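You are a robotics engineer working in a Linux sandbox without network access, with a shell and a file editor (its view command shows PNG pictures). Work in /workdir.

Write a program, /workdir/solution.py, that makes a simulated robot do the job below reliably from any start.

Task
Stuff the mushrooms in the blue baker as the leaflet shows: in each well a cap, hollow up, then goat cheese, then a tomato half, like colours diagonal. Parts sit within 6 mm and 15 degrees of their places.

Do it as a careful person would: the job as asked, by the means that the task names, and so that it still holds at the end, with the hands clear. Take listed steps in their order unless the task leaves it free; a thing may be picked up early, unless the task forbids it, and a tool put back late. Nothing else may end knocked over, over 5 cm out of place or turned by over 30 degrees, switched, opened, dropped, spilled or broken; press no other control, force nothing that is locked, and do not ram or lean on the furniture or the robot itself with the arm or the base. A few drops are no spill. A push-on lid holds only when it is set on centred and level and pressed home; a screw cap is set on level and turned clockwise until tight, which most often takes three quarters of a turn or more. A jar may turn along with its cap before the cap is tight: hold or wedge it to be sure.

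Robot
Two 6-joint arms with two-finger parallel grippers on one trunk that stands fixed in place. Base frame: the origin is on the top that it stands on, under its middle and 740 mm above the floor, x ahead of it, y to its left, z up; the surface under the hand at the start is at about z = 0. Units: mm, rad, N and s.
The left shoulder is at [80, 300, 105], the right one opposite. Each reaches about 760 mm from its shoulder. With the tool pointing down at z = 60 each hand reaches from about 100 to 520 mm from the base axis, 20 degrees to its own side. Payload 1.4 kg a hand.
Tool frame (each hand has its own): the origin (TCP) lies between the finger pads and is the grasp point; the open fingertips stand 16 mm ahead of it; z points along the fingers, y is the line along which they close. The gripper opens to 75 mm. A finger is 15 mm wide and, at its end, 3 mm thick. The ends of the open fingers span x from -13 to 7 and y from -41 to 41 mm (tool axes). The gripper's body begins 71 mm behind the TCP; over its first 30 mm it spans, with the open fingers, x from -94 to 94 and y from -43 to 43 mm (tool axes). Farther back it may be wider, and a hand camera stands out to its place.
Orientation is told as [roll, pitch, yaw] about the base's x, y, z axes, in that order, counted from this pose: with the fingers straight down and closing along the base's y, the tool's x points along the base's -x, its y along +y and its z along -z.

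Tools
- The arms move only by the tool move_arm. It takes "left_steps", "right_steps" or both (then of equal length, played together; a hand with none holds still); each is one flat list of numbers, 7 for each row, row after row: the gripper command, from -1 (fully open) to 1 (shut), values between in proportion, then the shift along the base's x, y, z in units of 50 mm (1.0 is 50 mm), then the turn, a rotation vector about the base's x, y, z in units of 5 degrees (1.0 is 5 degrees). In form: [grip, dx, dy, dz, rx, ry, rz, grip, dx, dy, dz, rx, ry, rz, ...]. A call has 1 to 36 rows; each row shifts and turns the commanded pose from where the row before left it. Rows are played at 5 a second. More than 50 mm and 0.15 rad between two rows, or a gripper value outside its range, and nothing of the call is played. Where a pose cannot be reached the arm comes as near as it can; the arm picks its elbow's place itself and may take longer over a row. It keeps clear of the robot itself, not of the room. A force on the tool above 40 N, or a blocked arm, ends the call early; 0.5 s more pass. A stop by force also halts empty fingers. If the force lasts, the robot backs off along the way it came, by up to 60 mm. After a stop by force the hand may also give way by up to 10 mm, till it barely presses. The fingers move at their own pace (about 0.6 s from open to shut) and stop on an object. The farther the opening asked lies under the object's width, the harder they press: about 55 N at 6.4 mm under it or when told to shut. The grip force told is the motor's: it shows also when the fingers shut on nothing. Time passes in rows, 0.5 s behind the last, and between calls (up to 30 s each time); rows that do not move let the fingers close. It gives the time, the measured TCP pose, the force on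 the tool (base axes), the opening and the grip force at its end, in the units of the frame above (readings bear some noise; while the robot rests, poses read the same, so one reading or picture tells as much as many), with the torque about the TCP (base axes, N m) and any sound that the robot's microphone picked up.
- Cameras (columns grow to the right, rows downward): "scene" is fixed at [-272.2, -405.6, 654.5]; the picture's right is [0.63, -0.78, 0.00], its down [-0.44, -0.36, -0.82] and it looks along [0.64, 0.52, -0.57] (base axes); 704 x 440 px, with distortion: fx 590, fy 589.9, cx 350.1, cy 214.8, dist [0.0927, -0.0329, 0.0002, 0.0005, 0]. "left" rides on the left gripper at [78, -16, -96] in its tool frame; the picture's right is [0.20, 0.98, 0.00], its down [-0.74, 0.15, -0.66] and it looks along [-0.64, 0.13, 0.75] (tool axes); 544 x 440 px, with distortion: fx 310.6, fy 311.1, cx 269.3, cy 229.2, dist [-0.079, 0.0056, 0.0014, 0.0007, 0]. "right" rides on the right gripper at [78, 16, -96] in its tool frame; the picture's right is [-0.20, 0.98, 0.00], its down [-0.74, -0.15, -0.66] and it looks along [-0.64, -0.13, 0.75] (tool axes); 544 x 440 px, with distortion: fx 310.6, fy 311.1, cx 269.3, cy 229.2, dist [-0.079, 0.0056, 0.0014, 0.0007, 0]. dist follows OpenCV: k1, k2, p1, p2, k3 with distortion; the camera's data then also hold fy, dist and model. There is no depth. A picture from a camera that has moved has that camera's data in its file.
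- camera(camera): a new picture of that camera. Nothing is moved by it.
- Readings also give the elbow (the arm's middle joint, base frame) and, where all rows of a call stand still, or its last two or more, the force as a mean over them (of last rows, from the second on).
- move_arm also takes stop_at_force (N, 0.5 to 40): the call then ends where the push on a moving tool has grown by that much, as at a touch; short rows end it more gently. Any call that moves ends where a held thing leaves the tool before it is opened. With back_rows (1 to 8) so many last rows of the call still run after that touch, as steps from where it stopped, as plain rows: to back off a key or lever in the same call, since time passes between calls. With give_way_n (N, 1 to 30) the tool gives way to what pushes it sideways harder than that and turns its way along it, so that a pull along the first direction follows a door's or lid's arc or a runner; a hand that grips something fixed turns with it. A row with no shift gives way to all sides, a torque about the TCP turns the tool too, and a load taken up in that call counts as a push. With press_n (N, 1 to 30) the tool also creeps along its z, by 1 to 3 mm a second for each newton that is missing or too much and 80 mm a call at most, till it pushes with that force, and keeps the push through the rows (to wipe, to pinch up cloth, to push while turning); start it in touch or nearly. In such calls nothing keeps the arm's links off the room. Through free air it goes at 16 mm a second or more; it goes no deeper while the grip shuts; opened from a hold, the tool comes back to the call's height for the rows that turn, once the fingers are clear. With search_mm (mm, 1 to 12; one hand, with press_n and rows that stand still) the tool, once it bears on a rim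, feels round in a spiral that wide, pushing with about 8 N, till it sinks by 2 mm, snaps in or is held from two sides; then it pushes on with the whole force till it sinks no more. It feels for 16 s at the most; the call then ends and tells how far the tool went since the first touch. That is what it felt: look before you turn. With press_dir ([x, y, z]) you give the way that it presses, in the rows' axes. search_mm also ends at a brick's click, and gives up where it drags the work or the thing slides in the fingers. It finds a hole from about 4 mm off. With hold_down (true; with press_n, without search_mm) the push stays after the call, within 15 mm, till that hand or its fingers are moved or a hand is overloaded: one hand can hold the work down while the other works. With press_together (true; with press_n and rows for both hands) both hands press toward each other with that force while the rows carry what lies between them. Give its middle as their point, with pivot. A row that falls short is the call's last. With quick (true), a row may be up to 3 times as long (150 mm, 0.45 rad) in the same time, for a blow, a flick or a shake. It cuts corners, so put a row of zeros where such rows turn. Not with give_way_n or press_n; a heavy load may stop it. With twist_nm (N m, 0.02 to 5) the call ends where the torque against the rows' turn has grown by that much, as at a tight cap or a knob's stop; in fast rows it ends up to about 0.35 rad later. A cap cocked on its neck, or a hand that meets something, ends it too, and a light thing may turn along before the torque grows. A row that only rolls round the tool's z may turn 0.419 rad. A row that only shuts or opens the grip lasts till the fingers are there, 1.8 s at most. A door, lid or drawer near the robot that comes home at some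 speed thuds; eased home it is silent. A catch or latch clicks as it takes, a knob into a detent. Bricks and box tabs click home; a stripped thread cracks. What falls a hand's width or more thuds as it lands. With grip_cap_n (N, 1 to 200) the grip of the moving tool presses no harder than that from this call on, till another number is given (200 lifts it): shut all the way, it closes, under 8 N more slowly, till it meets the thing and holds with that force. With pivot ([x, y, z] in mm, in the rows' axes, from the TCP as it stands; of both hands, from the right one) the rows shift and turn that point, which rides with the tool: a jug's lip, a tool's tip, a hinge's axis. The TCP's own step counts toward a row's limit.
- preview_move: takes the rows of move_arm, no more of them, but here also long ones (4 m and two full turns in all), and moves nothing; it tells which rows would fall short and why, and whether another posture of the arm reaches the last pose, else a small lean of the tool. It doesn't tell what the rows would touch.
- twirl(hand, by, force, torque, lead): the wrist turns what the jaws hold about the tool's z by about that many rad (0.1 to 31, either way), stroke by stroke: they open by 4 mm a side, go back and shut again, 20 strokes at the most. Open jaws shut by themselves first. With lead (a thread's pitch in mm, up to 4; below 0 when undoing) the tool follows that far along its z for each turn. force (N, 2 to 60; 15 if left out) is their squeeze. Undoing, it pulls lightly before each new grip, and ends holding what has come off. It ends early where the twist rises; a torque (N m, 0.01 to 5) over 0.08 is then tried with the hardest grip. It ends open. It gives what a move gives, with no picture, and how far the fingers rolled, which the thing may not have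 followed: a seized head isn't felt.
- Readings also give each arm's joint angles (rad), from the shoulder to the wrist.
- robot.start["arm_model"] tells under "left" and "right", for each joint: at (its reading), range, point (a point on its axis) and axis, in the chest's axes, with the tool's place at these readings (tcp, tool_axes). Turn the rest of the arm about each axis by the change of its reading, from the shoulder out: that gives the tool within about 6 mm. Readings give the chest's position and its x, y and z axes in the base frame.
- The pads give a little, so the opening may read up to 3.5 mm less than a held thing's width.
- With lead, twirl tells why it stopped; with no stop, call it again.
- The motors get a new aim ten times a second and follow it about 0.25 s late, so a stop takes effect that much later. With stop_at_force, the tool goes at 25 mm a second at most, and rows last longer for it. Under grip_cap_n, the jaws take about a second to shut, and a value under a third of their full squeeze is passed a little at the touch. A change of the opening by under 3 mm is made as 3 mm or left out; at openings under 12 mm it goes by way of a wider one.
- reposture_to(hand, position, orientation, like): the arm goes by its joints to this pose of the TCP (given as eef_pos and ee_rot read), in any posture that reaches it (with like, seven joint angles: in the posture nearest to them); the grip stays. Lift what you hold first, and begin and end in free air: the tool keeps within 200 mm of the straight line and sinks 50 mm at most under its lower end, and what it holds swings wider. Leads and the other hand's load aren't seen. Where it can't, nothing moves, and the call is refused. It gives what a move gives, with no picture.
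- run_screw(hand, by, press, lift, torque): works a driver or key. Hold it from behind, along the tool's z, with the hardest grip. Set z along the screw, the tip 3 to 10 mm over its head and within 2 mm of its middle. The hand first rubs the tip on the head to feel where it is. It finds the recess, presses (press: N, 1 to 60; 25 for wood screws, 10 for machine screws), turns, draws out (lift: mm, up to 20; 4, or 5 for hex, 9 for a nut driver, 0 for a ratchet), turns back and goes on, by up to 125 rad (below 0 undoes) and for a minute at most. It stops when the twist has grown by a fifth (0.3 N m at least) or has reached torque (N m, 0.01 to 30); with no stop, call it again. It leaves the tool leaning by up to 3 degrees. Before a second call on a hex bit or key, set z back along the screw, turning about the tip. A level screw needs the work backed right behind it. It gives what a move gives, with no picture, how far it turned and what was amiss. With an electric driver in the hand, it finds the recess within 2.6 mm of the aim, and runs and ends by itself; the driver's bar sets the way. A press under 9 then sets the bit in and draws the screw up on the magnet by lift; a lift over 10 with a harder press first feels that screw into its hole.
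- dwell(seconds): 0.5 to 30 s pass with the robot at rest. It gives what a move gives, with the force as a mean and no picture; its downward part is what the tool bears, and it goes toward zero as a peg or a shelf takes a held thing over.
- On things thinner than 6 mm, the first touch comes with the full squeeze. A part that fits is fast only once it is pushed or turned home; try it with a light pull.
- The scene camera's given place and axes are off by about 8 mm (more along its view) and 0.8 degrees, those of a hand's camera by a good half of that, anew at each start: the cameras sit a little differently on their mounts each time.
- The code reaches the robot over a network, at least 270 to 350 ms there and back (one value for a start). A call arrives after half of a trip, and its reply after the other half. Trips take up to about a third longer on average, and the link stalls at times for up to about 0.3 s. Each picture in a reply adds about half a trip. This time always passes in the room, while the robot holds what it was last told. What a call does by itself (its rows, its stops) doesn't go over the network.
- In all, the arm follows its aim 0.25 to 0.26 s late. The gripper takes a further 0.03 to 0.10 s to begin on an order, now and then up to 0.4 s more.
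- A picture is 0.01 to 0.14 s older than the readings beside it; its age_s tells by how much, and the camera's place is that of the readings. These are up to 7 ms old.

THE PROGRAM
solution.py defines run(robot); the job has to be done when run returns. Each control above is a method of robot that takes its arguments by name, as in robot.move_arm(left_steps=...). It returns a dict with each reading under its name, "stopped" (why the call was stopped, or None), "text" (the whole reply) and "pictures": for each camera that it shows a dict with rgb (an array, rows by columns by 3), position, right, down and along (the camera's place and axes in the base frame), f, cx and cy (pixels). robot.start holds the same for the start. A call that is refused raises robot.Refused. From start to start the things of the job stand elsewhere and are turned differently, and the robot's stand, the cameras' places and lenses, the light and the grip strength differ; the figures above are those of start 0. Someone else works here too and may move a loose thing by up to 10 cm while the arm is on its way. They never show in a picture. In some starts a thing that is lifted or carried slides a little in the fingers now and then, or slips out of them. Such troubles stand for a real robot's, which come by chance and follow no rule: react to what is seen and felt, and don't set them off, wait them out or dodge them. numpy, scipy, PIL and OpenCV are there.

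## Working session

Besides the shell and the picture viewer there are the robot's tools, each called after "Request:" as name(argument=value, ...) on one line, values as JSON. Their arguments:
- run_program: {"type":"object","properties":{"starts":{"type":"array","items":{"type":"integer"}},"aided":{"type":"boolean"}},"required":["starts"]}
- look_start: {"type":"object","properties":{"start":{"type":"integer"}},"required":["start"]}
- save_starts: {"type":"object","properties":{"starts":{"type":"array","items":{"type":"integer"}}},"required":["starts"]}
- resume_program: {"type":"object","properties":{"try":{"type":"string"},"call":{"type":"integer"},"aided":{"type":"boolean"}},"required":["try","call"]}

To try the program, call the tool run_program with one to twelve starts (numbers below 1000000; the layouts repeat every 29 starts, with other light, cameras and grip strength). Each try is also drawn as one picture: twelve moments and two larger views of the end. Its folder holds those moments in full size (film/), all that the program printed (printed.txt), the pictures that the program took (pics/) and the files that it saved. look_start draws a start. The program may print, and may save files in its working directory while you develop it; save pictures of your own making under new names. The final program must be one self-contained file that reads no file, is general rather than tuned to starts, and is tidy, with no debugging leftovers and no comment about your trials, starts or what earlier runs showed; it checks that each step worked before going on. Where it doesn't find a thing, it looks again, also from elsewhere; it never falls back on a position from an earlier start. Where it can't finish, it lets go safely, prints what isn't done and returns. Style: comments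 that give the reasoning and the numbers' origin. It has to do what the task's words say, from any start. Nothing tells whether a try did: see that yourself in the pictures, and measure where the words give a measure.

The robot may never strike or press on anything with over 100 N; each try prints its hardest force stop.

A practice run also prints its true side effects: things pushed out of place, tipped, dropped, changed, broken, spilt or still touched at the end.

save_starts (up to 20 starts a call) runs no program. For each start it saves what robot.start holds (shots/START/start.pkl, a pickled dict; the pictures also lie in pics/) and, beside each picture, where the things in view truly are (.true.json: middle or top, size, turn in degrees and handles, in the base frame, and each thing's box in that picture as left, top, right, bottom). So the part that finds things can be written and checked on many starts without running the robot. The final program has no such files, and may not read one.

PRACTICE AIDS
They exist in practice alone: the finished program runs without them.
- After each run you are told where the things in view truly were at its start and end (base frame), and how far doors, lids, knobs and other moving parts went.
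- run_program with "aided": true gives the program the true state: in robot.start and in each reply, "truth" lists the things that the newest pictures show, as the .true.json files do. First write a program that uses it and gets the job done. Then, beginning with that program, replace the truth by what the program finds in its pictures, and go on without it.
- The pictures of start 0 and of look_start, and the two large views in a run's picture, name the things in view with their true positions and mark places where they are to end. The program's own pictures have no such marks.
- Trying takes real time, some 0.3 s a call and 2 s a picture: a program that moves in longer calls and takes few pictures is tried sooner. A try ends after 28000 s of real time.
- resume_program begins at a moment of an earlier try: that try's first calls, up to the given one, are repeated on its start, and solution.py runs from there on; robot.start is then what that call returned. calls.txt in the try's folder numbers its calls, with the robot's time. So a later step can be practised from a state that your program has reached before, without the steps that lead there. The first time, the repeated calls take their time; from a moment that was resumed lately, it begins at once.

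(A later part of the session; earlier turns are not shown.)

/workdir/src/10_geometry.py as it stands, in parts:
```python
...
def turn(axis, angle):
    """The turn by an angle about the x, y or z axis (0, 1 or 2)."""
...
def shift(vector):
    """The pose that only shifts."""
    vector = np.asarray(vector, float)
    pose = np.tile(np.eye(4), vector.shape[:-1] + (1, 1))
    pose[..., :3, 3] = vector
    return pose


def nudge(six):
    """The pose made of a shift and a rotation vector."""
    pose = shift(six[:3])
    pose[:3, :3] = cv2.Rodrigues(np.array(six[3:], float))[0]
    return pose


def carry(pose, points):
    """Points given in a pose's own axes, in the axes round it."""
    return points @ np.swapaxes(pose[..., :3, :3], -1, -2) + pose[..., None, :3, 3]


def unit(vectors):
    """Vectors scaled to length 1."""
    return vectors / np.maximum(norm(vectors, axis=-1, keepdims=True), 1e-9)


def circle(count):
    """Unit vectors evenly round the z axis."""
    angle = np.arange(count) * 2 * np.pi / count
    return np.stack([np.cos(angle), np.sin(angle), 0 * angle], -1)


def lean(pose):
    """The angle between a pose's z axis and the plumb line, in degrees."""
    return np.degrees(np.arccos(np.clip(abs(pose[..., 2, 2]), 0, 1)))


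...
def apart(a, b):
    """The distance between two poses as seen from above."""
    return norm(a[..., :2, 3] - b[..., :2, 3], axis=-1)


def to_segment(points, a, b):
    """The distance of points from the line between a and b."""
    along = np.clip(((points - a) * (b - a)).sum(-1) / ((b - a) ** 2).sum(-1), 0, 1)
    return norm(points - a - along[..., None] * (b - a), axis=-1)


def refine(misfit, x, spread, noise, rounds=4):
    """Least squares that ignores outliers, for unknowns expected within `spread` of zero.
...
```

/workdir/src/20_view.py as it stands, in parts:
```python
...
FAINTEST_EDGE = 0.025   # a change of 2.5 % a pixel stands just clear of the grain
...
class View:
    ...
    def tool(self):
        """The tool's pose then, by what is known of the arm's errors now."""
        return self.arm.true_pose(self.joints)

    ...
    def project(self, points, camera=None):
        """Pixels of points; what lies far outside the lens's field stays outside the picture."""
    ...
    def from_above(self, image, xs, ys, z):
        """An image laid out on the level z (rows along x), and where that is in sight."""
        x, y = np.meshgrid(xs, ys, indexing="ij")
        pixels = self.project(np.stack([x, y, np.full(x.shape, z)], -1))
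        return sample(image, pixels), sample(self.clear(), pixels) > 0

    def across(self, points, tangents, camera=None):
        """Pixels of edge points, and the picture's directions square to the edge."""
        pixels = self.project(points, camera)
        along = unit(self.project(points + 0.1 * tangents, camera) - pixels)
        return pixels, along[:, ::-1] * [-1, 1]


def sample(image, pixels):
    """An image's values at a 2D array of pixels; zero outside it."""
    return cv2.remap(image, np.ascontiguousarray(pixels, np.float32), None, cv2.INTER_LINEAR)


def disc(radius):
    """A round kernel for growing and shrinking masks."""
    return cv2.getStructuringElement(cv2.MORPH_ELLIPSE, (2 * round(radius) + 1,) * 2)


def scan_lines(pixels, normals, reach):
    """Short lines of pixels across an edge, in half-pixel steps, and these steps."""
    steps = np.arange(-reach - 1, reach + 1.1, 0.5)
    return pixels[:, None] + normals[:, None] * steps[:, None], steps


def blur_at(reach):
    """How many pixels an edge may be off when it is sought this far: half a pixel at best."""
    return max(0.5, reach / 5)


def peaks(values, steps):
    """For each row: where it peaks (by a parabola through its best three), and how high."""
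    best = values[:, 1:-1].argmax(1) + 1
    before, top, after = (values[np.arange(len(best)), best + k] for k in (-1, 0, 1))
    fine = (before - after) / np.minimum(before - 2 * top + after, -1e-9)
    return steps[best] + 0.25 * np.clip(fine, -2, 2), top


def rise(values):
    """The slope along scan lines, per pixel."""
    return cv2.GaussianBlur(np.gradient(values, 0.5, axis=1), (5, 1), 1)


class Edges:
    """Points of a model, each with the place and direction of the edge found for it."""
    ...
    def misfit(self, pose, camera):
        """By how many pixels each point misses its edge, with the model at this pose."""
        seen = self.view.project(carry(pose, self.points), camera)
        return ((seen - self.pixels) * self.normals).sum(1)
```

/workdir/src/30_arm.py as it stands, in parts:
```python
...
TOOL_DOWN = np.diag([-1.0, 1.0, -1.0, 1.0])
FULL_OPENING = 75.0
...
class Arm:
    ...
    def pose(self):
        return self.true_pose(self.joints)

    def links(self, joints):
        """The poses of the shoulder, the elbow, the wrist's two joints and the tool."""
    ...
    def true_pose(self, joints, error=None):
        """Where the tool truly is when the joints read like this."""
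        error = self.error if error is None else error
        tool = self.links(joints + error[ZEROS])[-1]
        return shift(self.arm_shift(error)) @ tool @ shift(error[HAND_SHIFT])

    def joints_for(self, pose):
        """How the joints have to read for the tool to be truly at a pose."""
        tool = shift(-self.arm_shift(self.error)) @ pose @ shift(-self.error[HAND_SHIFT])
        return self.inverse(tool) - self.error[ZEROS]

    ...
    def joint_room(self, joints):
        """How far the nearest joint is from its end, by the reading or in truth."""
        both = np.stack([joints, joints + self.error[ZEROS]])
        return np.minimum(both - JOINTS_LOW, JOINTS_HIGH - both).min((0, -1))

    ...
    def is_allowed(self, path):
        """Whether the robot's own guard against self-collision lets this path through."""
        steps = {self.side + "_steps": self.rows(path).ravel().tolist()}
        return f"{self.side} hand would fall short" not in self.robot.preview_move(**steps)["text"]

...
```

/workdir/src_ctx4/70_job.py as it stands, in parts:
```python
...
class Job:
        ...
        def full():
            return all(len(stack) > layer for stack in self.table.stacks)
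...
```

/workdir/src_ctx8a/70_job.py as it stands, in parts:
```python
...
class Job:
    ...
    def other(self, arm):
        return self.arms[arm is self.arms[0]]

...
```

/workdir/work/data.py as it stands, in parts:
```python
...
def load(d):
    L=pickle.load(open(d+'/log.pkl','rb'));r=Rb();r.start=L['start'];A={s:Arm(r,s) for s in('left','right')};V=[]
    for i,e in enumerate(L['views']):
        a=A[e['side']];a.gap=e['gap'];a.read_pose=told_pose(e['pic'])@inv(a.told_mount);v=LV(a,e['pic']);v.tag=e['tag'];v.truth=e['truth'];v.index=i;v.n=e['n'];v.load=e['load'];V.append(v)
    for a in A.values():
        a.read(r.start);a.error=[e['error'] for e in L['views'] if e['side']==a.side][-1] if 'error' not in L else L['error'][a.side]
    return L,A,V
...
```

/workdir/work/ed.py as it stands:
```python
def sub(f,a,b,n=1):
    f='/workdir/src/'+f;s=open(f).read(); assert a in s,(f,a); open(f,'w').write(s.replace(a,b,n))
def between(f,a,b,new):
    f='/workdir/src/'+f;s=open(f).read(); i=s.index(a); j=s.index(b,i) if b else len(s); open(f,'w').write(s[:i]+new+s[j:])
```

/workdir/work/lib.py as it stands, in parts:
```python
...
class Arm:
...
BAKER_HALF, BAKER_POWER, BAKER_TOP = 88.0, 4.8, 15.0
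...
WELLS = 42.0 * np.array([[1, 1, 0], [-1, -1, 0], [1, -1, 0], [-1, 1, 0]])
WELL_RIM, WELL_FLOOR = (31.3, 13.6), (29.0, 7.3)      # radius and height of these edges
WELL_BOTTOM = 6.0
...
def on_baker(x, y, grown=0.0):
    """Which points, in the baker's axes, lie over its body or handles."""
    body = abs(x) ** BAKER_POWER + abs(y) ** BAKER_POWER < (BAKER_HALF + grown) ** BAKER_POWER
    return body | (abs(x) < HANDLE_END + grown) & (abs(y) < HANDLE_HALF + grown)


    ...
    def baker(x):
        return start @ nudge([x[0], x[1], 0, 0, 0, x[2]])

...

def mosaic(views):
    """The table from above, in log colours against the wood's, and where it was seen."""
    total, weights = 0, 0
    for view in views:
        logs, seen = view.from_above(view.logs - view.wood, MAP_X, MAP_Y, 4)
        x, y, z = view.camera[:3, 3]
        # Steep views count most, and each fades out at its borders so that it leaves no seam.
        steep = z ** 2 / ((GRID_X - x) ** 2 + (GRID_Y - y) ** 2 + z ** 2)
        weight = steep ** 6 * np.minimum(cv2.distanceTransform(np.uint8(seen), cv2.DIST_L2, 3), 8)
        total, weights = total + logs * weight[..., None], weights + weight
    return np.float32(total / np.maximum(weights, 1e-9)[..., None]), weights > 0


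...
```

```bash
cd /workdir; cat > src/50_parts.py <<'EOF'
# ---------------------------------------------------------------- the parts

FINGERTIP = 17.0    # the tool's z of the fingers' ends: 16 mm, and 1 mm for the camera's seat
FINGERTIPS = np.array([[x, y, FINGERTIP] for x in (-4, 8) for y in (-1.0, 1.0)])
LEVEL = 10.0        # degrees; a smaller tilt is within the scatter of the fits
TIPPED = 55.0       # degrees; from about atan(radius / half the height) on, a part falls over


class Shape:
    """A round part. Heights count from the middle of its underside."""

    def __init__(self, profile, ring, grip, tips, force, surround, seat):
        self.profile = np.array(profile, float)     # radius and height, from the bottom up
        self.radius, self.height = self.profile.max(0)
        self.ring = ring            # radius and height of a sharp edge on its top, if it has one
        self.grip = grip            # the height at which the pads take it
        self.tips = tips            # how far down the fingertips reach
        self.force = force          # the limit for the grip, in N
        self.surround = surround    # the height of what is under the fingertips in its place
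        self.seat = seat            # the height at which the next layer rests on it
        # Points on its surface: few for keeping clear of it, many for its outline in pictures.
        self.hull, self.skin = (
            np.vstack([circle(count) * r + [0, 0, z] for r, z in self.profile])
            for count in (12, 90))

    def opening(self, play):
        """The opening that leaves so much play on each side."""
        return min(FULL_OPENING, 2 * (self.radius + play))

    def hold(self, pitch, roll):
        """The tool's pose on the part, leaning about the line between the pads and across it.

        A fingertip spans x from -4 to 8. Its lower corner goes to the height for the tips,
        and the part's axis midway across the pad as that is at the height for the grip.
        A roll raises one finger, so both then go a little deeper.
        """
        way, slope = (1 if pitch >= 0 else -1), abs(np.tan(pitch)) + 1e-9
        behind = (self.grip - self.tips) * slope
        ahead = min(behind / slope ** 2, 12 / np.cos(pitch) - behind)
        corner = (shift([way * (ahead - behind) / 2, 0, self.grip]) @ turn(0, roll)
                  @ shift([0, 0, self.tips - self.grip - self.radius * roll ** 2]))
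        return corner @ turn(1, pitch) @ TOOL_DOWN @ shift([6 * way - 2, 0, -FINGERTIP])

    def side_hold(self, pitch, spin):
        """The same for a part on its side: the pads across its middle and 6 mm past its axis."""
        return (shift([0, 0, min(self.grip, self.height / 2)]) @ turn(1, pitch) @ turn(2, spin)
                @ TOOL_DOWN @ shift([-2, 0, 6 - FINGERTIP]))


# The profiles come from outlines fitted in close pictures. Soft food dents from 7 N and the
# jaws pass their limit by up to 4 N, so only the springy, heavier cap gets more than the least.
CAP = Shape([(16, 0), (21, 2.2), (24.8, 5.2), (27.8, 9), (29.6, 14), (29.7, 17.5), (28.5, 21),
             (25.7, 24.3)], ring=(22.6, 24), grip=16, tips=9.5, force=3, surround=9, seat=15)
CHEESE = Shape([(15.8, 0), (16.6, 0.8), (16.6, 19.2), (15.8, 20)],
               ring=(16, 19.8), grip=16, tips=10, force=1, surround=9.3, seat=20)
TOMATO = Shape([(12.8, 0), (13.1, 3), (13.1, 6), (12.8, 9), (12.1, 12.1), (11, 15.2),
                (9.4, 17.3), (7.5, 19.2), (5.3, 20.4), (2, 21.1)],
               ring=None, grip=8, tips=2.5, force=1, surround=0, seat=21)
SHAPES = {"cap": CAP, "cheese": CHEESE, "red": TOMATO, "yellow": TOMATO}
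NAMES = {"cap": "mushroom cap", "cheese": "goat cheese",
         "red": "red tomato half", "yellow": "yellow tomato half"}


class Part:
    """A cap, a cheese or a tomato half at a pose."""

    def __init__(self, kind, pose):
        self.kind, self.shape, self.pose = kind, SHAPES[kind], pose
        self.doubts = 0     # how often it was looked for here in vain

    def __str__(self):
        return NAMES[self.kind]

    @property
    def hull(self):
        return carry(self.pose, self.shape.hull)

    @property
    def middle(self):
        return carry(self.pose, np.array([[0, 0, self.shape.height / 2]]))[0]

    @property
    def foot(self):
        """The point under its middle that is as low as its lowest point."""
        return np.r_[self.middle[:2], self.hull[:, 2].min()]

    @property
    def lowest(self):
        """Where it bears on its support."""
        return self.foot if lean(self.pose) < LEVEL else self.hull[self.hull[:, 2].argmin()]

    @property
    def on_its_side(self):
        return lean(self.pose) > TIPPED

    def within(self, frame):
        """The same part in the axes round the frame that its pose is given in."""
        return Part(self.kind, frame @ self.pose)

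    def moved(self, x):
        """Shifted along the table's axes, and tilted about its middle and its own x and y."""
        move = nudge([*x[:3], *(self.pose[:3, :2] @ x[3:])])
        return self.within(shift(self.middle) @ move @ shift(-self.middle))

    def level(self):
        """The same part standing level, its middle where it was."""
        return Part(self.kind, shift(self.middle - [0, 0, self.shape.height / 2]))

    def under(self, other):
        """The same part, shifted sideways till its middle is in plumb with another's."""
        return self.within(shift((other.middle - self.middle) * [1, 1, 0]))

    def overlaps(self, other):
        """Whether the two are too close to be lying side by side."""
        return apart(self.pose, other.pose) < max(self.shape.radius, other.shape.radius) + 3
EOF
cat > src/55_find.py <<'EOF'
# ---------------------------------------------------------------- finding the parts

ROUND = circle(48)
# Log colours as purple against green, warm against cool and brightness, each in units of
# what light and shade alone do to it. The first hardly changes, so it has the most say.
TELLING = np.float32([[1, -2, 1], [1, 0, -1], [1, 1, 1]]).T / np.float32([0.05, 0.15, 2.5])
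PALE = np.float32([[1, 0, -1], [1, 1, 1]]).T / np.float32([0.2, 1])      # for the cheese
# What tells a real part from plugs, cables and meat: the share of its edge that fits within
# a pixel, and how well its inside stands out. A cap on wood has the least of both.
LEAST_FIT = {"cap": 0.66, "cheese": 0.78, "red": 0.78, "yellow": 0.78}
LEAST_CONTRAST = {"cap": 0.35, "cheese": 0.92, "red": 0.6, "yellow": 0.6}
SURE_FIT = 0.85     # no other pose is tried after this, and no less counts for a part on its side
# How far a part may be from where it is expected: mm sideways and in height, rad of tilt,
# and the share by which the fingers may have squashed it.
UNKNOWN, FROM_AFAR, CLOSE_BY = (12, 4, 0.25, 0), (5, 2, 0.2, 0), (2.5, 2, 0.15, 0)
AT_HAND, HELD, SEATED = (2, 1.5, 0.05, 0), (2, 2, 0.1, 0.05), (4, 1, 0.2, 0)


def band(image, lines):
    """An image's values on scan lines, averaged over five pixels along the edge."""
    along = unit(lines[:, -1:] - lines[:, :1])[..., ::-1] * [-1, 1]
    return np.mean([sample(image, lines + along * k) for k in (-2, -1, 0, 1, 2)], 0)


def outmost(pixels):
    """For each direction in the picture, which of some pixels stands out the farthest."""
    return (pixels @ ROUND[:, :2].T).argmax(0)


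def part_edges(view, part, reach, clear, above=0):
    """The edges found near a part's outline and top edge, and for each point if it is in sight.

    Only what is `above` so many mm of the part's height is used.
    """
    shape, camera = part.shape, view.camera
    found, in_sight = [], []

    def scan(points, pixels, normals, slope, least, weight):
        lines, steps = scan_lines(pixels, normals, reach)
        offset, strength = peaks(slope(band(view.soft, lines) + 8), steps)
        in_sight.append(sample(clear, lines).all(1))
        good = in_sight[-1] & (strength > least)
        pixels = pixels + normals * offset[:, None]
        found.append((points[good], pixels[good], weight * normals[good]))

    def leaving_own_colour(colours):
        # Logs would shift a blurred edge to its dark side, so only the direction comes from them.
        away = unit(np.log(colours[:, -3:].mean(1)) @ TELLING - own)
        changes = colours / colours.mean(1, keepdims=True) @ TELLING
        return rise(np.einsum("lsc,lc->ls", changes, away))

    def any_change(colours):
        # A cheese is white, grey or brown, as the light falls on it.
        return norm(rise(colours / colours.mean(1, keepdims=True) @ PALE), axis=2)

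    def brightening(colours):
        return rise(colours.sum(2) / colours.sum(2).mean(1, keepdims=True))

    pixels = view.project(carry(part.pose, shape.skin), camera)
    points, pixels = shape.skin[outmost(pixels)], pixels[outmost(pixels)]
    used = points[:, 2] >= above
    outline = points[used], pixels[used], ROUND[used, :2]
    if part.kind == "cheese":
        scan(*outline, any_change, least=0.1, weight=1)
    else:
        inner = (0.88 * pixels + 0.12 * pixels.mean(0))[None]       # just inside the outline
        shown = sample(clear, inner)[0] > 0
        own = np.median(sample(view.logs, inner)[0, shown | ~shown.any()], 0) @ TELLING
        scan(*outline, leaving_own_colour, least=0.3, weight=1)
    if shape.ring:
        # These edges are rounded, so the light shifts them, and they count for less.
        points = ROUND * shape.ring[0] + [0, 0, shape.ring[1]]
        placed, outward = carry(part.pose, points), ROUND @ part.pose[:3, :3].T
        ring = points, *view.across(placed, np.cross(part.pose[:3, 2], outward), camera)
        near = (unit(camera[:3, 3] - placed) * outward).sum(1) > (0 if above else 0.1)
        if part.kind == "cap":      # its dark hollow gives way to its light rim
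            scan(*ring, brightening, least=FAINTEST_EDGE, weight=0.4)
        elif near.any():            # where the cheese's side shows under its top
            scan(*(each[near] for each in ring), any_change, least=0.1, weight=0.5)
    return Edges(view, *map(np.concatenate, zip(*found))), np.concatenate(in_sight)


def fit_part(view, guess, spread, reaches, clear, above=0):
    """Fit a part's edges. Gives the part, the share in sight and the share of that which agrees."""
    sideways, height, tilt, squash = spread
    if not guess.shape.ring and not guess.on_its_side:
        tilt /= 2       # an upright dome's outline tells little of its tilt
    # Light and blur make a part look larger or smaller by about 0.2 mm all round.
    spread = [sideways, sideways, height, tilt, tilt, 0.2 / guess.shape.radius, squash + 1e-4]
    camera, axes, x = view.camera, view.tool[:3, :3], np.zeros(7)

    def as_seen(x):
        part, stretch = guess.moved(x[:5]), np.eye(4)
        stretch[:3, :3] = axes * (1 + x[5] - np.array([0, x[6], 0])) @ axes.T
        return part.within(shift(part.middle) @ stretch @ shift(-part.middle))

    for reach in reaches:
        edges, in_sight = part_edges(view, as_seen(x), reach, clear, above)
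        x = refine(lambda x: edges.misfit(as_seen(x).pose, camera), x, spread, blur_at(reach), 3)
    # Close by, a part's own unevenness shows: 0.6 mm are allowed for it.
    part = guess.moved(x[:5])
    allowed = max(1, 0.6 * view.focal[0] / norm(part.middle - camera[:3, 3]))
    agree = (abs(edges.misfit(as_seen(x).pose, camera)) < allowed).sum()
    return part, in_sight.mean(), agree / max(in_sight.sum(), 1)


def refit_part(view, guess, spread, above=0, hiding=()):
    """A part that is expected within 15 mm of a guess, or None.

    Since it is known what to expect, less of it has to show and to fit than of a new one.
    """
    clear, best = view.clear(hiding), (LEAST_FIT[guess.kind] - 0.15, None)
    # From straight above, a tilt is hard to tell, so a level part is tried as well.
    rounds = [[guess.level(), guess] if lean(guess.pose) > LEVEL else [guess]]
    rounds += [[guess.moved([*offset, 0, 0])] for offset in circle(6) * 5]
    for starts in rounds:
        for start in starts:
            part, shown, agree = fit_part(view, start, spread, (10, 7, 5, 3, 2), clear, above)
            if shown > 0.4 and agree > best[0] + 0.03 and norm(part.middle - guess.middle) < 15:
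                best = (agree, part)
        if best[0] > LEAST_FIT[guess.kind]:
            break
    return best[1]


def tints(view, kind):
    """Pictures in one of which a kind of part stands out from its ground by about 1 or more.

    Each is scaled by about half of what the part differs from the wood.
    """
    r, g, b = np.moveaxis(view.logs, -1, 0)
    purple = r - 2 * g + b
    if kind == "cheese":
        return np.dstack([np.minimum(r, b) / 0.25])
    if kind == "cap":
        # It is more purple than the wood by 0.13 and warmer than the slate by 0.35.
        meat = purple > 0.45
        return np.dstack([purple / 0.07, (r - b) / 0.3]) - np.float32(10) * meat[..., None]
    return np.dstack([purple / (0.4 if kind == "red" else -0.4)])


def spot_parts(view, kind, tint):
    """Rough places of such parts: where the tint drops off all round a circle of their size."""
    step, shape, eye = 2.0, SHAPES[kind], view.eye
    ground = 4      # between the table, the slate and the board
    level = ground + (shape.height if kind == "cheese" else shape.height / 2)
    reach = 1.5 * (eye[2] - level)      # beyond it the view is too flat
    xs, ys = (np.arange(max(low, middle - reach), min(high, middle + reach), step)
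              for middle, low, high in zip(eye, (-40, -380), (680, 700)))
    tint, seen = view.from_above(tint, xs, ys, level)
    tint[~seen] = np.nan
    tint = np.atleast_3d(cv2.GaussianBlur(tint, (3, 3), 0.8))

    def ahead(image, mm):
        return np.roll(image, -(mm / step).round().astype(int), (0, 1))

    drops = []
    for way in circle(16)[:, :2]:
        drop = np.nan_to_num(np.clip(ahead(tint, -3 * way) - ahead(tint, 3 * way), -1, 1)).max(2)
        # A slanting view or a tilt makes an oval of the circle.
        drops.append(np.max([ahead(drop, (shape.radius + k) * way) for k in (-4, 0, 4)], 0))
    score = cv2.GaussianBlur(np.mean(drops, 0), (0, 0), 1.5)
    # A straight edge reaches half of the full score at most.
    best = (score == cv2.dilate(score, disc(shape.radius / step))) & (score > 0.62)
    return [Part(kind, shift([xs[i], ys[j], ground])) for i, j in np.argwhere(best)]


def stands_out(view, part, tint, clear):
    """From 0 to 1, how far a part's whole inside has more of the tint than what is round it."""
    shape = part.shape
    radius, height = shape.ring if part.kind == "cheese" else (shape.radius, shape.grip)
    rim = view.project(carry(part.pose, ROUND * radius + [0, 0, height]))
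    if part.on_its_side:        # that ring is seen edge on, so its outline serves
        pixels = view.project(part.hull)
        rim = pixels[outmost(pixels)]
    # Four rings inside it and one round it.
    rings = rim.mean(0) + np.array([0.2, 0.4, 0.6, 0.8, 1.35])[:, None, None] * (rim - rim.mean(0))
    values, seen = np.atleast_3d(sample(cv2.blur(tint, (3, 3)), rings)), sample(clear, rings) > 0
    if not (seen[:-1].any() and seen[-1].any()):
        return 0
    drops = np.percentile(values[:-1][seen[:-1]], 40, axis=0) - values[-1][seen[-1]]
    return np.clip(drops.max(1), 0, 1).mean()


def fit_new_part(view, rough, locate, clear):
    """Like fit_part, for a part of which it isn't known how it lies."""
    # Most parts lie level. One that doesn't fit so may lean on the edge of a board, by about
    # 25 degrees any way round, or lie on its side after a fall; a cap is too flat for that.
    tilts = [(0, 0), *circle(5)[:, :2] * 0.45]
    if rough.kind != "cap":
        tilts += list(circle(12)[:, :2] * 1.7)
    best = (rough, 0, 0)
    for tilt in tilts:
        guess = locate(rough.moved([0, 0, 0, *tilt]), view.eye)
        if guess is not None:
            part, shown, agree = fit_part(view, guess, UNKNOWN, (8, 5, 3, 2), clear)
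            if agree > max(best[2] + 0.05, SURE_FIT if part.on_its_side else 0):
                best = (part, shown, agree)
        if not 0.1 < best[2] < SURE_FIT:        # nothing at all is there, or it is found
            break
    return best


def find_parts(view, locate):
    """The parts in a view, each with a mark for how well it shows: near and steep is best.

    `locate` gives a first sighting its distance, or drops it.
    """
    found, clear = [], view.clear()
    for kind in SHAPES:
        tint, least = tints(view, kind), LEAST_CONTRAST[kind]
        for spot in spot_parts(view, kind, tint):
            rough = locate(spot, view.eye)
            if rough is None or stands_out(view, rough, tint, clear) < 0.9 * least:
                continue
            part, shown, agree = fit_new_part(view, rough, locate, clear)
            fits = shown > 0.7 and agree > LEAST_FIT[kind]
            if fits and stands_out(view, part, tint, clear) > least:
                sight = view.eye - part.middle
                found.append((part, shown * agree * unit(sight)[2] / norm(sight)))
    return found
EOF
cat > src/60_room.py <<'EOF'
# ---------------------------------------------------------------- room to move

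STEP = 2.5      # the size of a cell of the map, which covers all that the arms reach
MAP_X, MAP_Y = np.arange(-200, 800, STEP), np.arange(-650, 750, STEP)
GRID_X, GRID_Y = np.meshgrid(MAP_X, MAP_Y, indexing="ij")
# The arm is true to 2 or 3 mm, so the first margin is a must, and each further one a gain.
MARGINS = (2.5, 5.0, 10.0, 15.0, 20.0)
MARGIN_COST = np.array([np.inf, 6.0, 2.5, 1.0, 0.4, 0.0])     # by the number of margins kept
CRUISE = 45.0       # over a cap that lies askew on a board, should one be put in the way
# The housings of the wrist's swing and pitch motors, in the axes of the swing joint.
WRIST_POINTS = np.vstack([circle(6)[:, ::-1] * 35 + [95, 0, 0], circle(8) * 45 + [0, 0, 60]])
# The camera pole as capsules (ends and radius), as preview_move keeps clear of it.
POLE = [([0, 0, 0], [0, 0, 35], 56), ([0, 0, 35], [0, 0, 75], 45),
        ([0, 0, 100], [-200, 0, 446], 28)]
LINK_RADII = (55, 50, 50, 50, 100)      # of capsules round an arm, from its foot to its hand


def cells(points):
    """The map's cells under points."""
    index = ((points[..., :2] - [MAP_X[0], MAP_Y[0]]) / STEP).round().astype(int)
    return tuple(np.moveaxis(np.clip(index, 0, np.array(GRID_X.shape) - 1), -1, 0))


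def hand_points(opening, camera):
    """Points along the edges of the fingers, the gripper's body and the camera, in tool axes.

    The body's measures are from the robot's data, the fingers' from their outline in pictures.
    """
    edges = []
    for side in (-1, 1):
        tip_front, tip_back, kink, front, inner, back, outer = (np.array([
            [8, 2.5, 16], [-4, 2.5, 15], [9, 6.5, -14], [10, 28, -82], [10, 0, -75],
            [-90, 0, -54], [-90, 23, -54]]) + [0, opening / 2, 0]) * [1, side, 1]
        low, high = np.array([[-94, 43 * side, -72], [-94, 43 * side, -101]])
        edges += [(tip_front, tip_back), (tip_front, kink), (kink, front), (kink, inner),
                  (tip_back, back), (tip_back, outer), (front, outer), (outer, outer * [1, 0, 1]),
                  (low, low * [1, 0, 1]), (low, high)]
    points = [np.linspace(a, b, 2 + int(norm(b - a) / 16)) for a, b in edges]
    box = camera + [[x, y, z] for x in (-18, 20) for y in (-20, 0, 20) for z in (-19, 16)]
    return np.vstack(points + [box, circle(8) * 35 + [-44, 0, -130]])


def nearness_cost(to_robot):
    """The capsules are true to about 8 mm; touching one costs as much as the least margin."""
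    return MARGIN_COST[1] * np.exp(-to_robot / 8)


class Space:
    """What one arm has to keep clear of: a height map, the pole, itself and the other arm."""

    def __init__(self, arm, other, other_joints, heights):
        self.arm = arm
        self.maps = [cv2.dilate(heights, disc(margin / STEP)) for margin in MARGINS]
        chain = [other.foot] + [link[:3, 3] for link in other.links(other_joints)]
        self.capsules = ([(np.array(a), np.array(b), radius) for a, b, radius in POLE]
                         + list(zip(chain, chain[1:], LINK_RADII))
                         + [(arm.foot, arm.foot + [0, 0, 80], LINK_RADII[0])])

    def measure(self, poses, opening, load=None, floor=-np.inf):
        """For each tool pose: the margins kept to things, mm to the robot and rad to joint ends."""
        joints = self.arm.joints_for(poses)
        slack = self.arm.joint_room(joints)
        kept, to_robot, ok = np.zeros(len(poses), int), np.zeros(len(poses)), slack > 0
        shoulder, elbow, _, wrist, _ = self.arm.links(joints[ok])
        hand = hand_points(opening, self.arm.told_mount[:3, 3])
        # The fingertips may come close to what is under them; the rest keeps up to 12 mm.
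        headroom = np.clip((15 - hand[:, 2]) / 6, 0, 12)
        if load is not None:
            hand = np.vstack([hand, load.hull])
            headroom = np.r_[headroom, np.full(len(load.hull), 6)]
        points = np.concatenate([carry(poses[ok], hand), carry(wrist, WRIST_POINTS)], 1)
        height = points[..., 2] - np.r_[headroom, np.full(len(WRIST_POINTS), 12)]
        under = cells(points)
        kept[ok] = sum((height > np.maximum(level[under], floor)).all(1) for level in self.maps)
        upper_arm = (shoulder[:, None, :3, 3], elbow[:, None, :3, 3], 42)
        to_robot[ok] = np.min([to_segment(points, a, b).min(1) - radius
                               for a, b, radius in self.capsules + [upper_arm]], 0)
        return kept, to_robot, slack

    def cost(self, poses, opening, load=None, floor=-np.inf):
        """How awkward each tool pose is: 0 with room all round, infinite where it won't do.

        The joints keep some room, since the last corrections need a few degrees of it.
        """
        kept, to_robot, slack = self.measure(poses, opening, load, floor)
        cramped = 4 * np.exp(-np.maximum(slack, 0) / 0.08)
        cost = MARGIN_COST[kept] + nearness_cost(to_robot) + cramped
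        return np.where((slack > 0.03) & (to_robot > 0), cost, np.inf)

    def way(self, stops, arch):
        """Tool poses from one posture to the next, raised to an arch of this height at least."""
        t, legs = np.linspace(0, 1, 30), []
        for a, b in zip(stops, stops[1:]):
            leg = self.arm.true_pose(a + t[:, None] * (b - a))
            level = leg[0, 2, 3] + t * (leg[-1, 2, 3] - leg[0, 2, 3])
            leg[:, 2, 3] = np.maximum(leg[:, 2, 3], level + arch * np.sqrt(4 * t * (1 - t)))
            legs.append(leg)
        return np.concatenate(legs)

    def route(self, goal):
        """Joint angles along the lowest safe way to a pose, or None.

        A low way is preferred, since a part that slips from low down stays upright.
        """
        arm, best = self.arm, (np.inf, None)
        start, end = arm.joints, arm.joints_for(goal)
        drawn_in = [np.r_[q[0], 0.1, 1.75, 1.2, 0, q[5]] for q in (start, end)]
        ways = [([start, end], arch) for arch in (0, 25, 50, 90)]
        ways += [([start, *via, end], 0) for via in (drawn_in[:1], drawn_in[1:], drawn_in)]
        for detour, way in enumerate(ways):
            if best[0] < detour / 2:        # no longer way can be better
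                break
            poses = self.way(*way)
            kept, to_robot, slack = self.measure(poses, arm.width, arm.load)
            # Where it begins in a tight spot, the way only must not be tighter.
            if (slack.min() < min(0.01, slack[0] - 0.01) or kept[2:].min() < min(1, kept[0])
                    or to_robot.min() < min(0, to_robot[0] - 1)):
                continue
            tightness = np.minimum(MARGIN_COST[kept], 20)
            cost = detour / 2 + tightness.max() + tightness.mean() + nearness_cost(to_robot.min())
            if cost < best[0]:
                path = arm.joints_for(poses)
                # Close to the robot, its own guard has the last word.
                if to_robot.min() > 25 or arm.is_allowed(path[2::3]):
                    best = (cost, path)
        return best[1]
EOF
cat > src/62_table.py <<'EOF'
# ---------------------------------------------------------------- the table

LEAFLET_WIDTH, LEAFLET_TOP, LEAFLET_SLOPE = 420.0, 265.0, 1.73      # A3, leaning back 30 degrees
BOARD, SLATE = (220, 175, 12), (280, 145, 7)        # what the parts are laid out on
LAYERS = 3
FARTHEST_ROLL = 250.0       # a generous bound for how far a part gets from where it fell


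def mosaic(views):
    """The table from above, in log colours against the wood's, and where it was seen."""
    total, weights = 0, 0
    for view in views:
        logs, seen = view.from_above(view.logs - view.wood, MAP_X, MAP_Y, 4)
        x, y, z = view.eye
        # Steep views count most, and each fades out at its borders so that it leaves no seam.
        steep = z ** 2 / ((GRID_X - x) ** 2 + (GRID_Y - y) ** 2 + z ** 2)
        weight = steep ** 6 * np.minimum(depth_within(seen), 20)
        total, weights = total + logs * weight[..., None], weights + weight
    return np.float32(total / np.maximum(weights, 1e-9)[..., None]), weights > 0


def depth_within(area):
    """For each cell of the map, how many mm it lies inside an area."""
    return cv2.distanceTransform(np.uint8(area), cv2.DIST_L2, 3) * STEP


def find_slab(shade, free, size):
    """The cells under a slab of this size that has more `shade` than the table, if any."""
    def inside(x, y, yaw, grown):
        u, v = x * np.cos(yaw) + y * np.sin(yaw), y * np.cos(yaw) - x * np.sin(yaw)
        return (abs(u) < size[0] / 2 + grown) & (abs(v) < size[1] / 2 + grown)

    # Shadows and things on it spoil its face, so only a 6 mm band along its border counts.
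    contrast = np.clip((shade - cv2.GaussianBlur(shade, (0, 0), 6 / STEP)) / 0.04, -1, 1) * free
    x, y = np.meshgrid(*[np.arange(-68, 69) * STEP] * 2, indexing="ij")
    best = (0.2, np.zeros(shade.shape, bool))       # a fifth of a perfect border
    for yaw in np.radians(np.arange(0, 180, 2)):
        border = 2.0 * inside(x, y, yaw, 0) - inside(x, y, yaw, -6) - inside(x, y, yaw, 6)
        score = cv2.filter2D(contrast, -1, border / abs(border).sum())
        i, j = np.unravel_index(score.argmax(), score.shape)
        if score[i, j] > best[0]:
            best = (score[i, j], inside(GRID_X - MAP_X[i], GRID_Y - MAP_Y[j], yaw, 0))
    return best[1]


def leaflet_heights(foot):
    """The heights under a leaflet that stands with its foot at this x."""
    return np.clip((GRID_X - foot) * LEAFLET_SLOPE, 0, LEAFLET_TOP)


def find_furniture(warmth, seen):
    """The heights of the leaflets ahead and the wall at the left: where the wood ends in a line."""
    def wood_ends(axis):
        """From -1 where the wood goes on to 1 where it ends; what wasn't seen is in doubt."""
        drop = np.roll(warmth, 2, axis) - np.roll(warmth, -2, axis)
        return np.where(np.roll(seen, 2, axis) & np.roll(seen, -2, axis),
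                        np.clip(drop / 0.12 - 1, -1, 1), 0.2)

    heights = np.where(~seen & (GRID_X > 450), LEAFLET_TOP, 0)
    score = uniform_filter(wood_ends(0), (3, int(LEAFLET_WIDTH / STEP)), mode="constant") + 1
    # The leaflets stand at the edge of the hands' reach: this job's, and the next job's.
    for side in (abs(GRID_Y - 150) < 250, GRID_Y < -400):
        i, j = np.unravel_index((score * side * (abs(GRID_X - 520) < 100)).argmax(), score.shape)
        # 6 mm are added before it and 10 mm at its ends, for what the pictures are off.
        behind = abs(GRID_Y - MAP_Y[j]) < LEAFLET_WIDTH / 2 + 10
        heights = np.maximum(heights, behind * leaflet_heights(MAP_X[i] - 6))
    along = wood_ends(1)[abs(MAP_X - 380) < 200].mean(0)
    edge = np.append(MAP_Y[(MAP_Y > 460) & (along > 0)], MAP_Y[-1])[0]
    # The wall stands a little over 20 mm off the table's edge.
    return np.float32(np.where((GRID_Y > edge + 20) | (GRID_X > 700), 1000, heights))


class Table:
    """What is known of the table: furniture, the baker, the stacks in it and the loose parts."""

    def __init__(self):
        # Until it has been looked at, the hands keep high and go little beyond where they begin.
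        self.furniture = np.float32(np.where(GRID_Y > 500, 1000, leaflet_heights(440).clip(65)))
        self.ground = np.zeros_like(self.furniture)
        self.bare = np.zeros(GRID_X.shape, bool)
        self.baker = None
        self.stacks = [[] for _ in WELLS]       # the parts in each well, in the baker's axes
        self.loose = []
        self.let_go = []        # parts as they left the fingers, on purpose or not

    def survey(self, views):
        """Map the furniture, the levels that parts may lie on, and where these are bare."""
        colours, seen = mosaic(views)
        warmth = colours[..., 0] - colours[..., 2]
        self.furniture = find_furniture(warmth, seen)
        # Bare ground is of one hue all over; cables and the like are not.
        hue = cv2.GaussianBlur(colours[..., 0] - 2 * colours[..., 1] + colours[..., 2], (0, 0), 1)
        free = seen & (self.furniture == 0)
        self.bare = free & (cv2.morphologyEx(hue, cv2.MORPH_GRADIENT, disc(2)) < 0.1)
        # The maple board is brighter than the table, and the slate is cooler.
        wood = cv2.erode(np.uint8(self.bare & (warmth > -0.35)), disc(2))
        board, slate = find_slab(colours.mean(2), wood, BOARD), find_slab(-warmth, free, SLATE)
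        plates = (abs(GRID_X - 60) < 36) & (abs(abs(GRID_Y) - 300) < 101)       # under the arms
        self.ground = np.float32(np.max([board * BOARD[2], slate * SLATE[2], plates * 10], 0))

    def place_of(self, well):
        """The part that the leaflet shows next in a well, in the baker's axes."""
        kinds, layer = recipe(well), len(self.stacks[well])
        height = WELL_BOTTOM + sum(SHAPES[kind].seat for kind in kinds[:layer])
        return Part(kinds[layer], shift(WELLS[well] + [0, 0, height]))

    @property
    def layer(self):
        """How many layers are complete. The leaflet has each done in all wells before the next."""
        return min(map(len, self.stacks))

    @property
    def next_wells(self):
        return [well for well, stack in enumerate(self.stacks) if len(stack) == self.layer < LAYERS]

    def is_sound(self, well):
        """False if the cap in a well was pushed near the 6 mm allowed; it has to be set anew."""
        return all(norm(cap.foot[:2] - WELLS[well, :2]) < 5.5 for cap in self.stacks[well][:1])

    @property
    def placed(self):
        return [part.within(self.baker) for stack in self.stacks for part in stack]

    @property
    def filling(self):
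        return [part.hull for stack in self.stacks for part in stack]

    def support(self, points):
        """The height at which a part would come to rest over each of some points."""
        x, y, _ = np.moveaxis(carry(inv(self.baker), points), -1, 0)
        heights = np.where(on_baker(x, y), BAKER_TOP, self.ground[cells(points)])
        for well, stack in zip(WELLS, self.stacks):
            out = np.hypot(x - well[0], y - well[1])
            heights[out < WELL_FLOOR[0]] = WELL_BOTTOM
            for part in stack:
                heights[out < part.shape.radius] = part.pose[2, 3] + part.shape.seat
        return heights

    def rested(self, part, way=np.array([0, 0, -1.0])):
        """A part moved up or down, along a way that drops by 1, to the nearest place of rest.

        Its size in a picture tells its distance poorly: on a tomato 200 mm away, a pixel
        makes 10 mm. So the size decides only at a step, where either level may bear it.
        """
        drops = part.lowest[2] - np.arange(0, 63, 0.25)     # a full stack is 62 mm high
        lines = part.lowest + drops[:, None] * way + circle(6)[:, None] * part.shape.radius / 3
        landings = drops[(abs(lines[..., 2] - self.support(lines)) + 0.05 * abs(drops)).argmin(1)]
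        return part.within(shift(np.clip(0, landings.min(), landings.max()) * way))

    def as_loose(self, part, eye):
        """Where something newly seen would lie; None if it can't be a loose part."""
        sight = (part.middle - eye) / (eye - part.middle)[2]
        # From above the stacks, the nearest support is the first that the line of sight meets.
        part = self.rested(part.within(shift(-50 * sight)), sight)
        known = any(to_segment(each.middle, eye, 2 * part.middle - eye) < each.shape.radius
                    for each in self.placed if each.kind == part.kind)
        printed = self.furniture[cells(part.middle)] > 0        # a picture on the leaflet
        # From above, a plug passes for a part on its side, and only a fall puts one so.
        fallen = any(apart(each.pose, part.pose) < FARTHEST_ROLL
                     for each in self.let_go if each.kind == part.kind)
        return None if known or printed or part.on_its_side and not fallen else part

    def note(self, parts):
        """Take in parts as just seen, the best seen first, in place of what was known there."""
        fresh = []
        for part in parts:
            if not any(map(part.overlaps, fresh)):
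                fresh.append(part)
        self.loose = fresh + [old for old in self.loose if not any(map(old.overlaps, fresh))]
        return fresh

    def covers(self, part, well):
        """Whether a loose part is in the way of filling a well."""
        return apart(part.pose, self.baker @ shift(WELLS[well])) < part.shape.radius + WELL_RIM[0]

    def heights(self, without=None):
        """The height of whatever stands on each cell of the map, but for one part if given."""
        heights = self.ground.copy()
        if self.baker is not None:
            local = carry(inv(self.baker), np.stack([GRID_X, GRID_Y, 0 * GRID_X], -1))
            heights[on_baker(local[..., 0], local[..., 1])] = BAKER_TOP
        for part in sorted(self.loose + self.placed, key=lambda part: part.hull[:, 2].max()):
            if without is None or apart(part.pose, without.pose) > 10:
                outline = cv2.convexHull(np.stack(cells(part.hull)[::-1], -1).astype(np.int32))
                cv2.fillConvexPoly(heights, outline, part.hull[:, 2].max())
        return np.maximum(heights, self.furniture)

    def free_spots(self, kind):
        """Two places to put a part down for a while: level, bare and in reach of both hands."""
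        heights, radius = self.heights(), SHAPES[kind].radius
        free = self.bare & (heights == self.ground) & (heights <= SLATE[2])
        level = cv2.morphologyEx(heights, cv2.MORPH_GRADIENT, disc(1)) == 0
        to_edge, to_thing = depth_within(free & level) - radius, depth_within(free) - radius
        # Room counts as far as the fingers need it; both hands are most at ease 260 mm ahead.
        score = (np.minimum(to_thing, 40) + np.minimum(to_edge, 20)
                 - 0.2 * np.hypot(GRID_X - 260, GRID_Y - 20))
        score[to_edge < 8] = -np.inf
        spots = []
        while len(spots) < 2 and score.max() > -np.inf:
            i, j = np.unravel_index(score.argmax(), score.shape)
            spots.append(Part(kind, shift([MAP_X[i], MAP_Y[j], heights[i, j]])))
            score[np.hypot(GRID_X - MAP_X[i], GRID_Y - MAP_Y[j]) < 70] = -np.inf
        return spots

    def lacking(self):
        """In words, what is still to be done."""
        if self.baker is None:
            return "the baker wasn't found, so all four wells are empty"
        notes = []
        for well, stack in enumerate(self.stacks):
            x, y, _ = self.baker[:3, :3] @ WELLS[well]
            rest = ", ".join(NAMES[kind] for kind in recipe(well)[len(stack):])
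            if rest:
                notes.append(f"the {'far' if x > 0 else 'near'} {'left' if y > 0 else 'right'} "
                             f"well lacks its {rest}")
        return "; ".join(notes) or "the full wells couldn't be checked a last time"
EOF
cd work; cat > e_tmp.py <<'EOF'
from ed import *
sub('62_table.py', '''def mosaic(views):''', '''def recipe(well):
    """What the leaflet shows in a well, from the bottom up: red is far left and near right."""
    return ["cap", "cheese", "red" if WELLS[well, 0] * WELLS[well, 1] > 0 else "yellow"]


def mosaic(views):''')
sub('62_table.py', '''def depth_within(area):
    """For each cell of the map, how many mm it lies inside an area."""
    return cv2.distanceTransform(np.uint8(area), cv2.DIST_L2, 3) * STEP


''', '')
sub('62_table.py', '''def mosaic(views):''', '''def depth_within(area):
    """For each cell of the map, how many mm it lies inside an area."""
    return cv2.distanceTransform(np.uint8(area), cv2.DIST_L2, 3) * STEP


def mosaic(views):''')
EOF
python3 e_tmp.py
```

```text
(no output)
```

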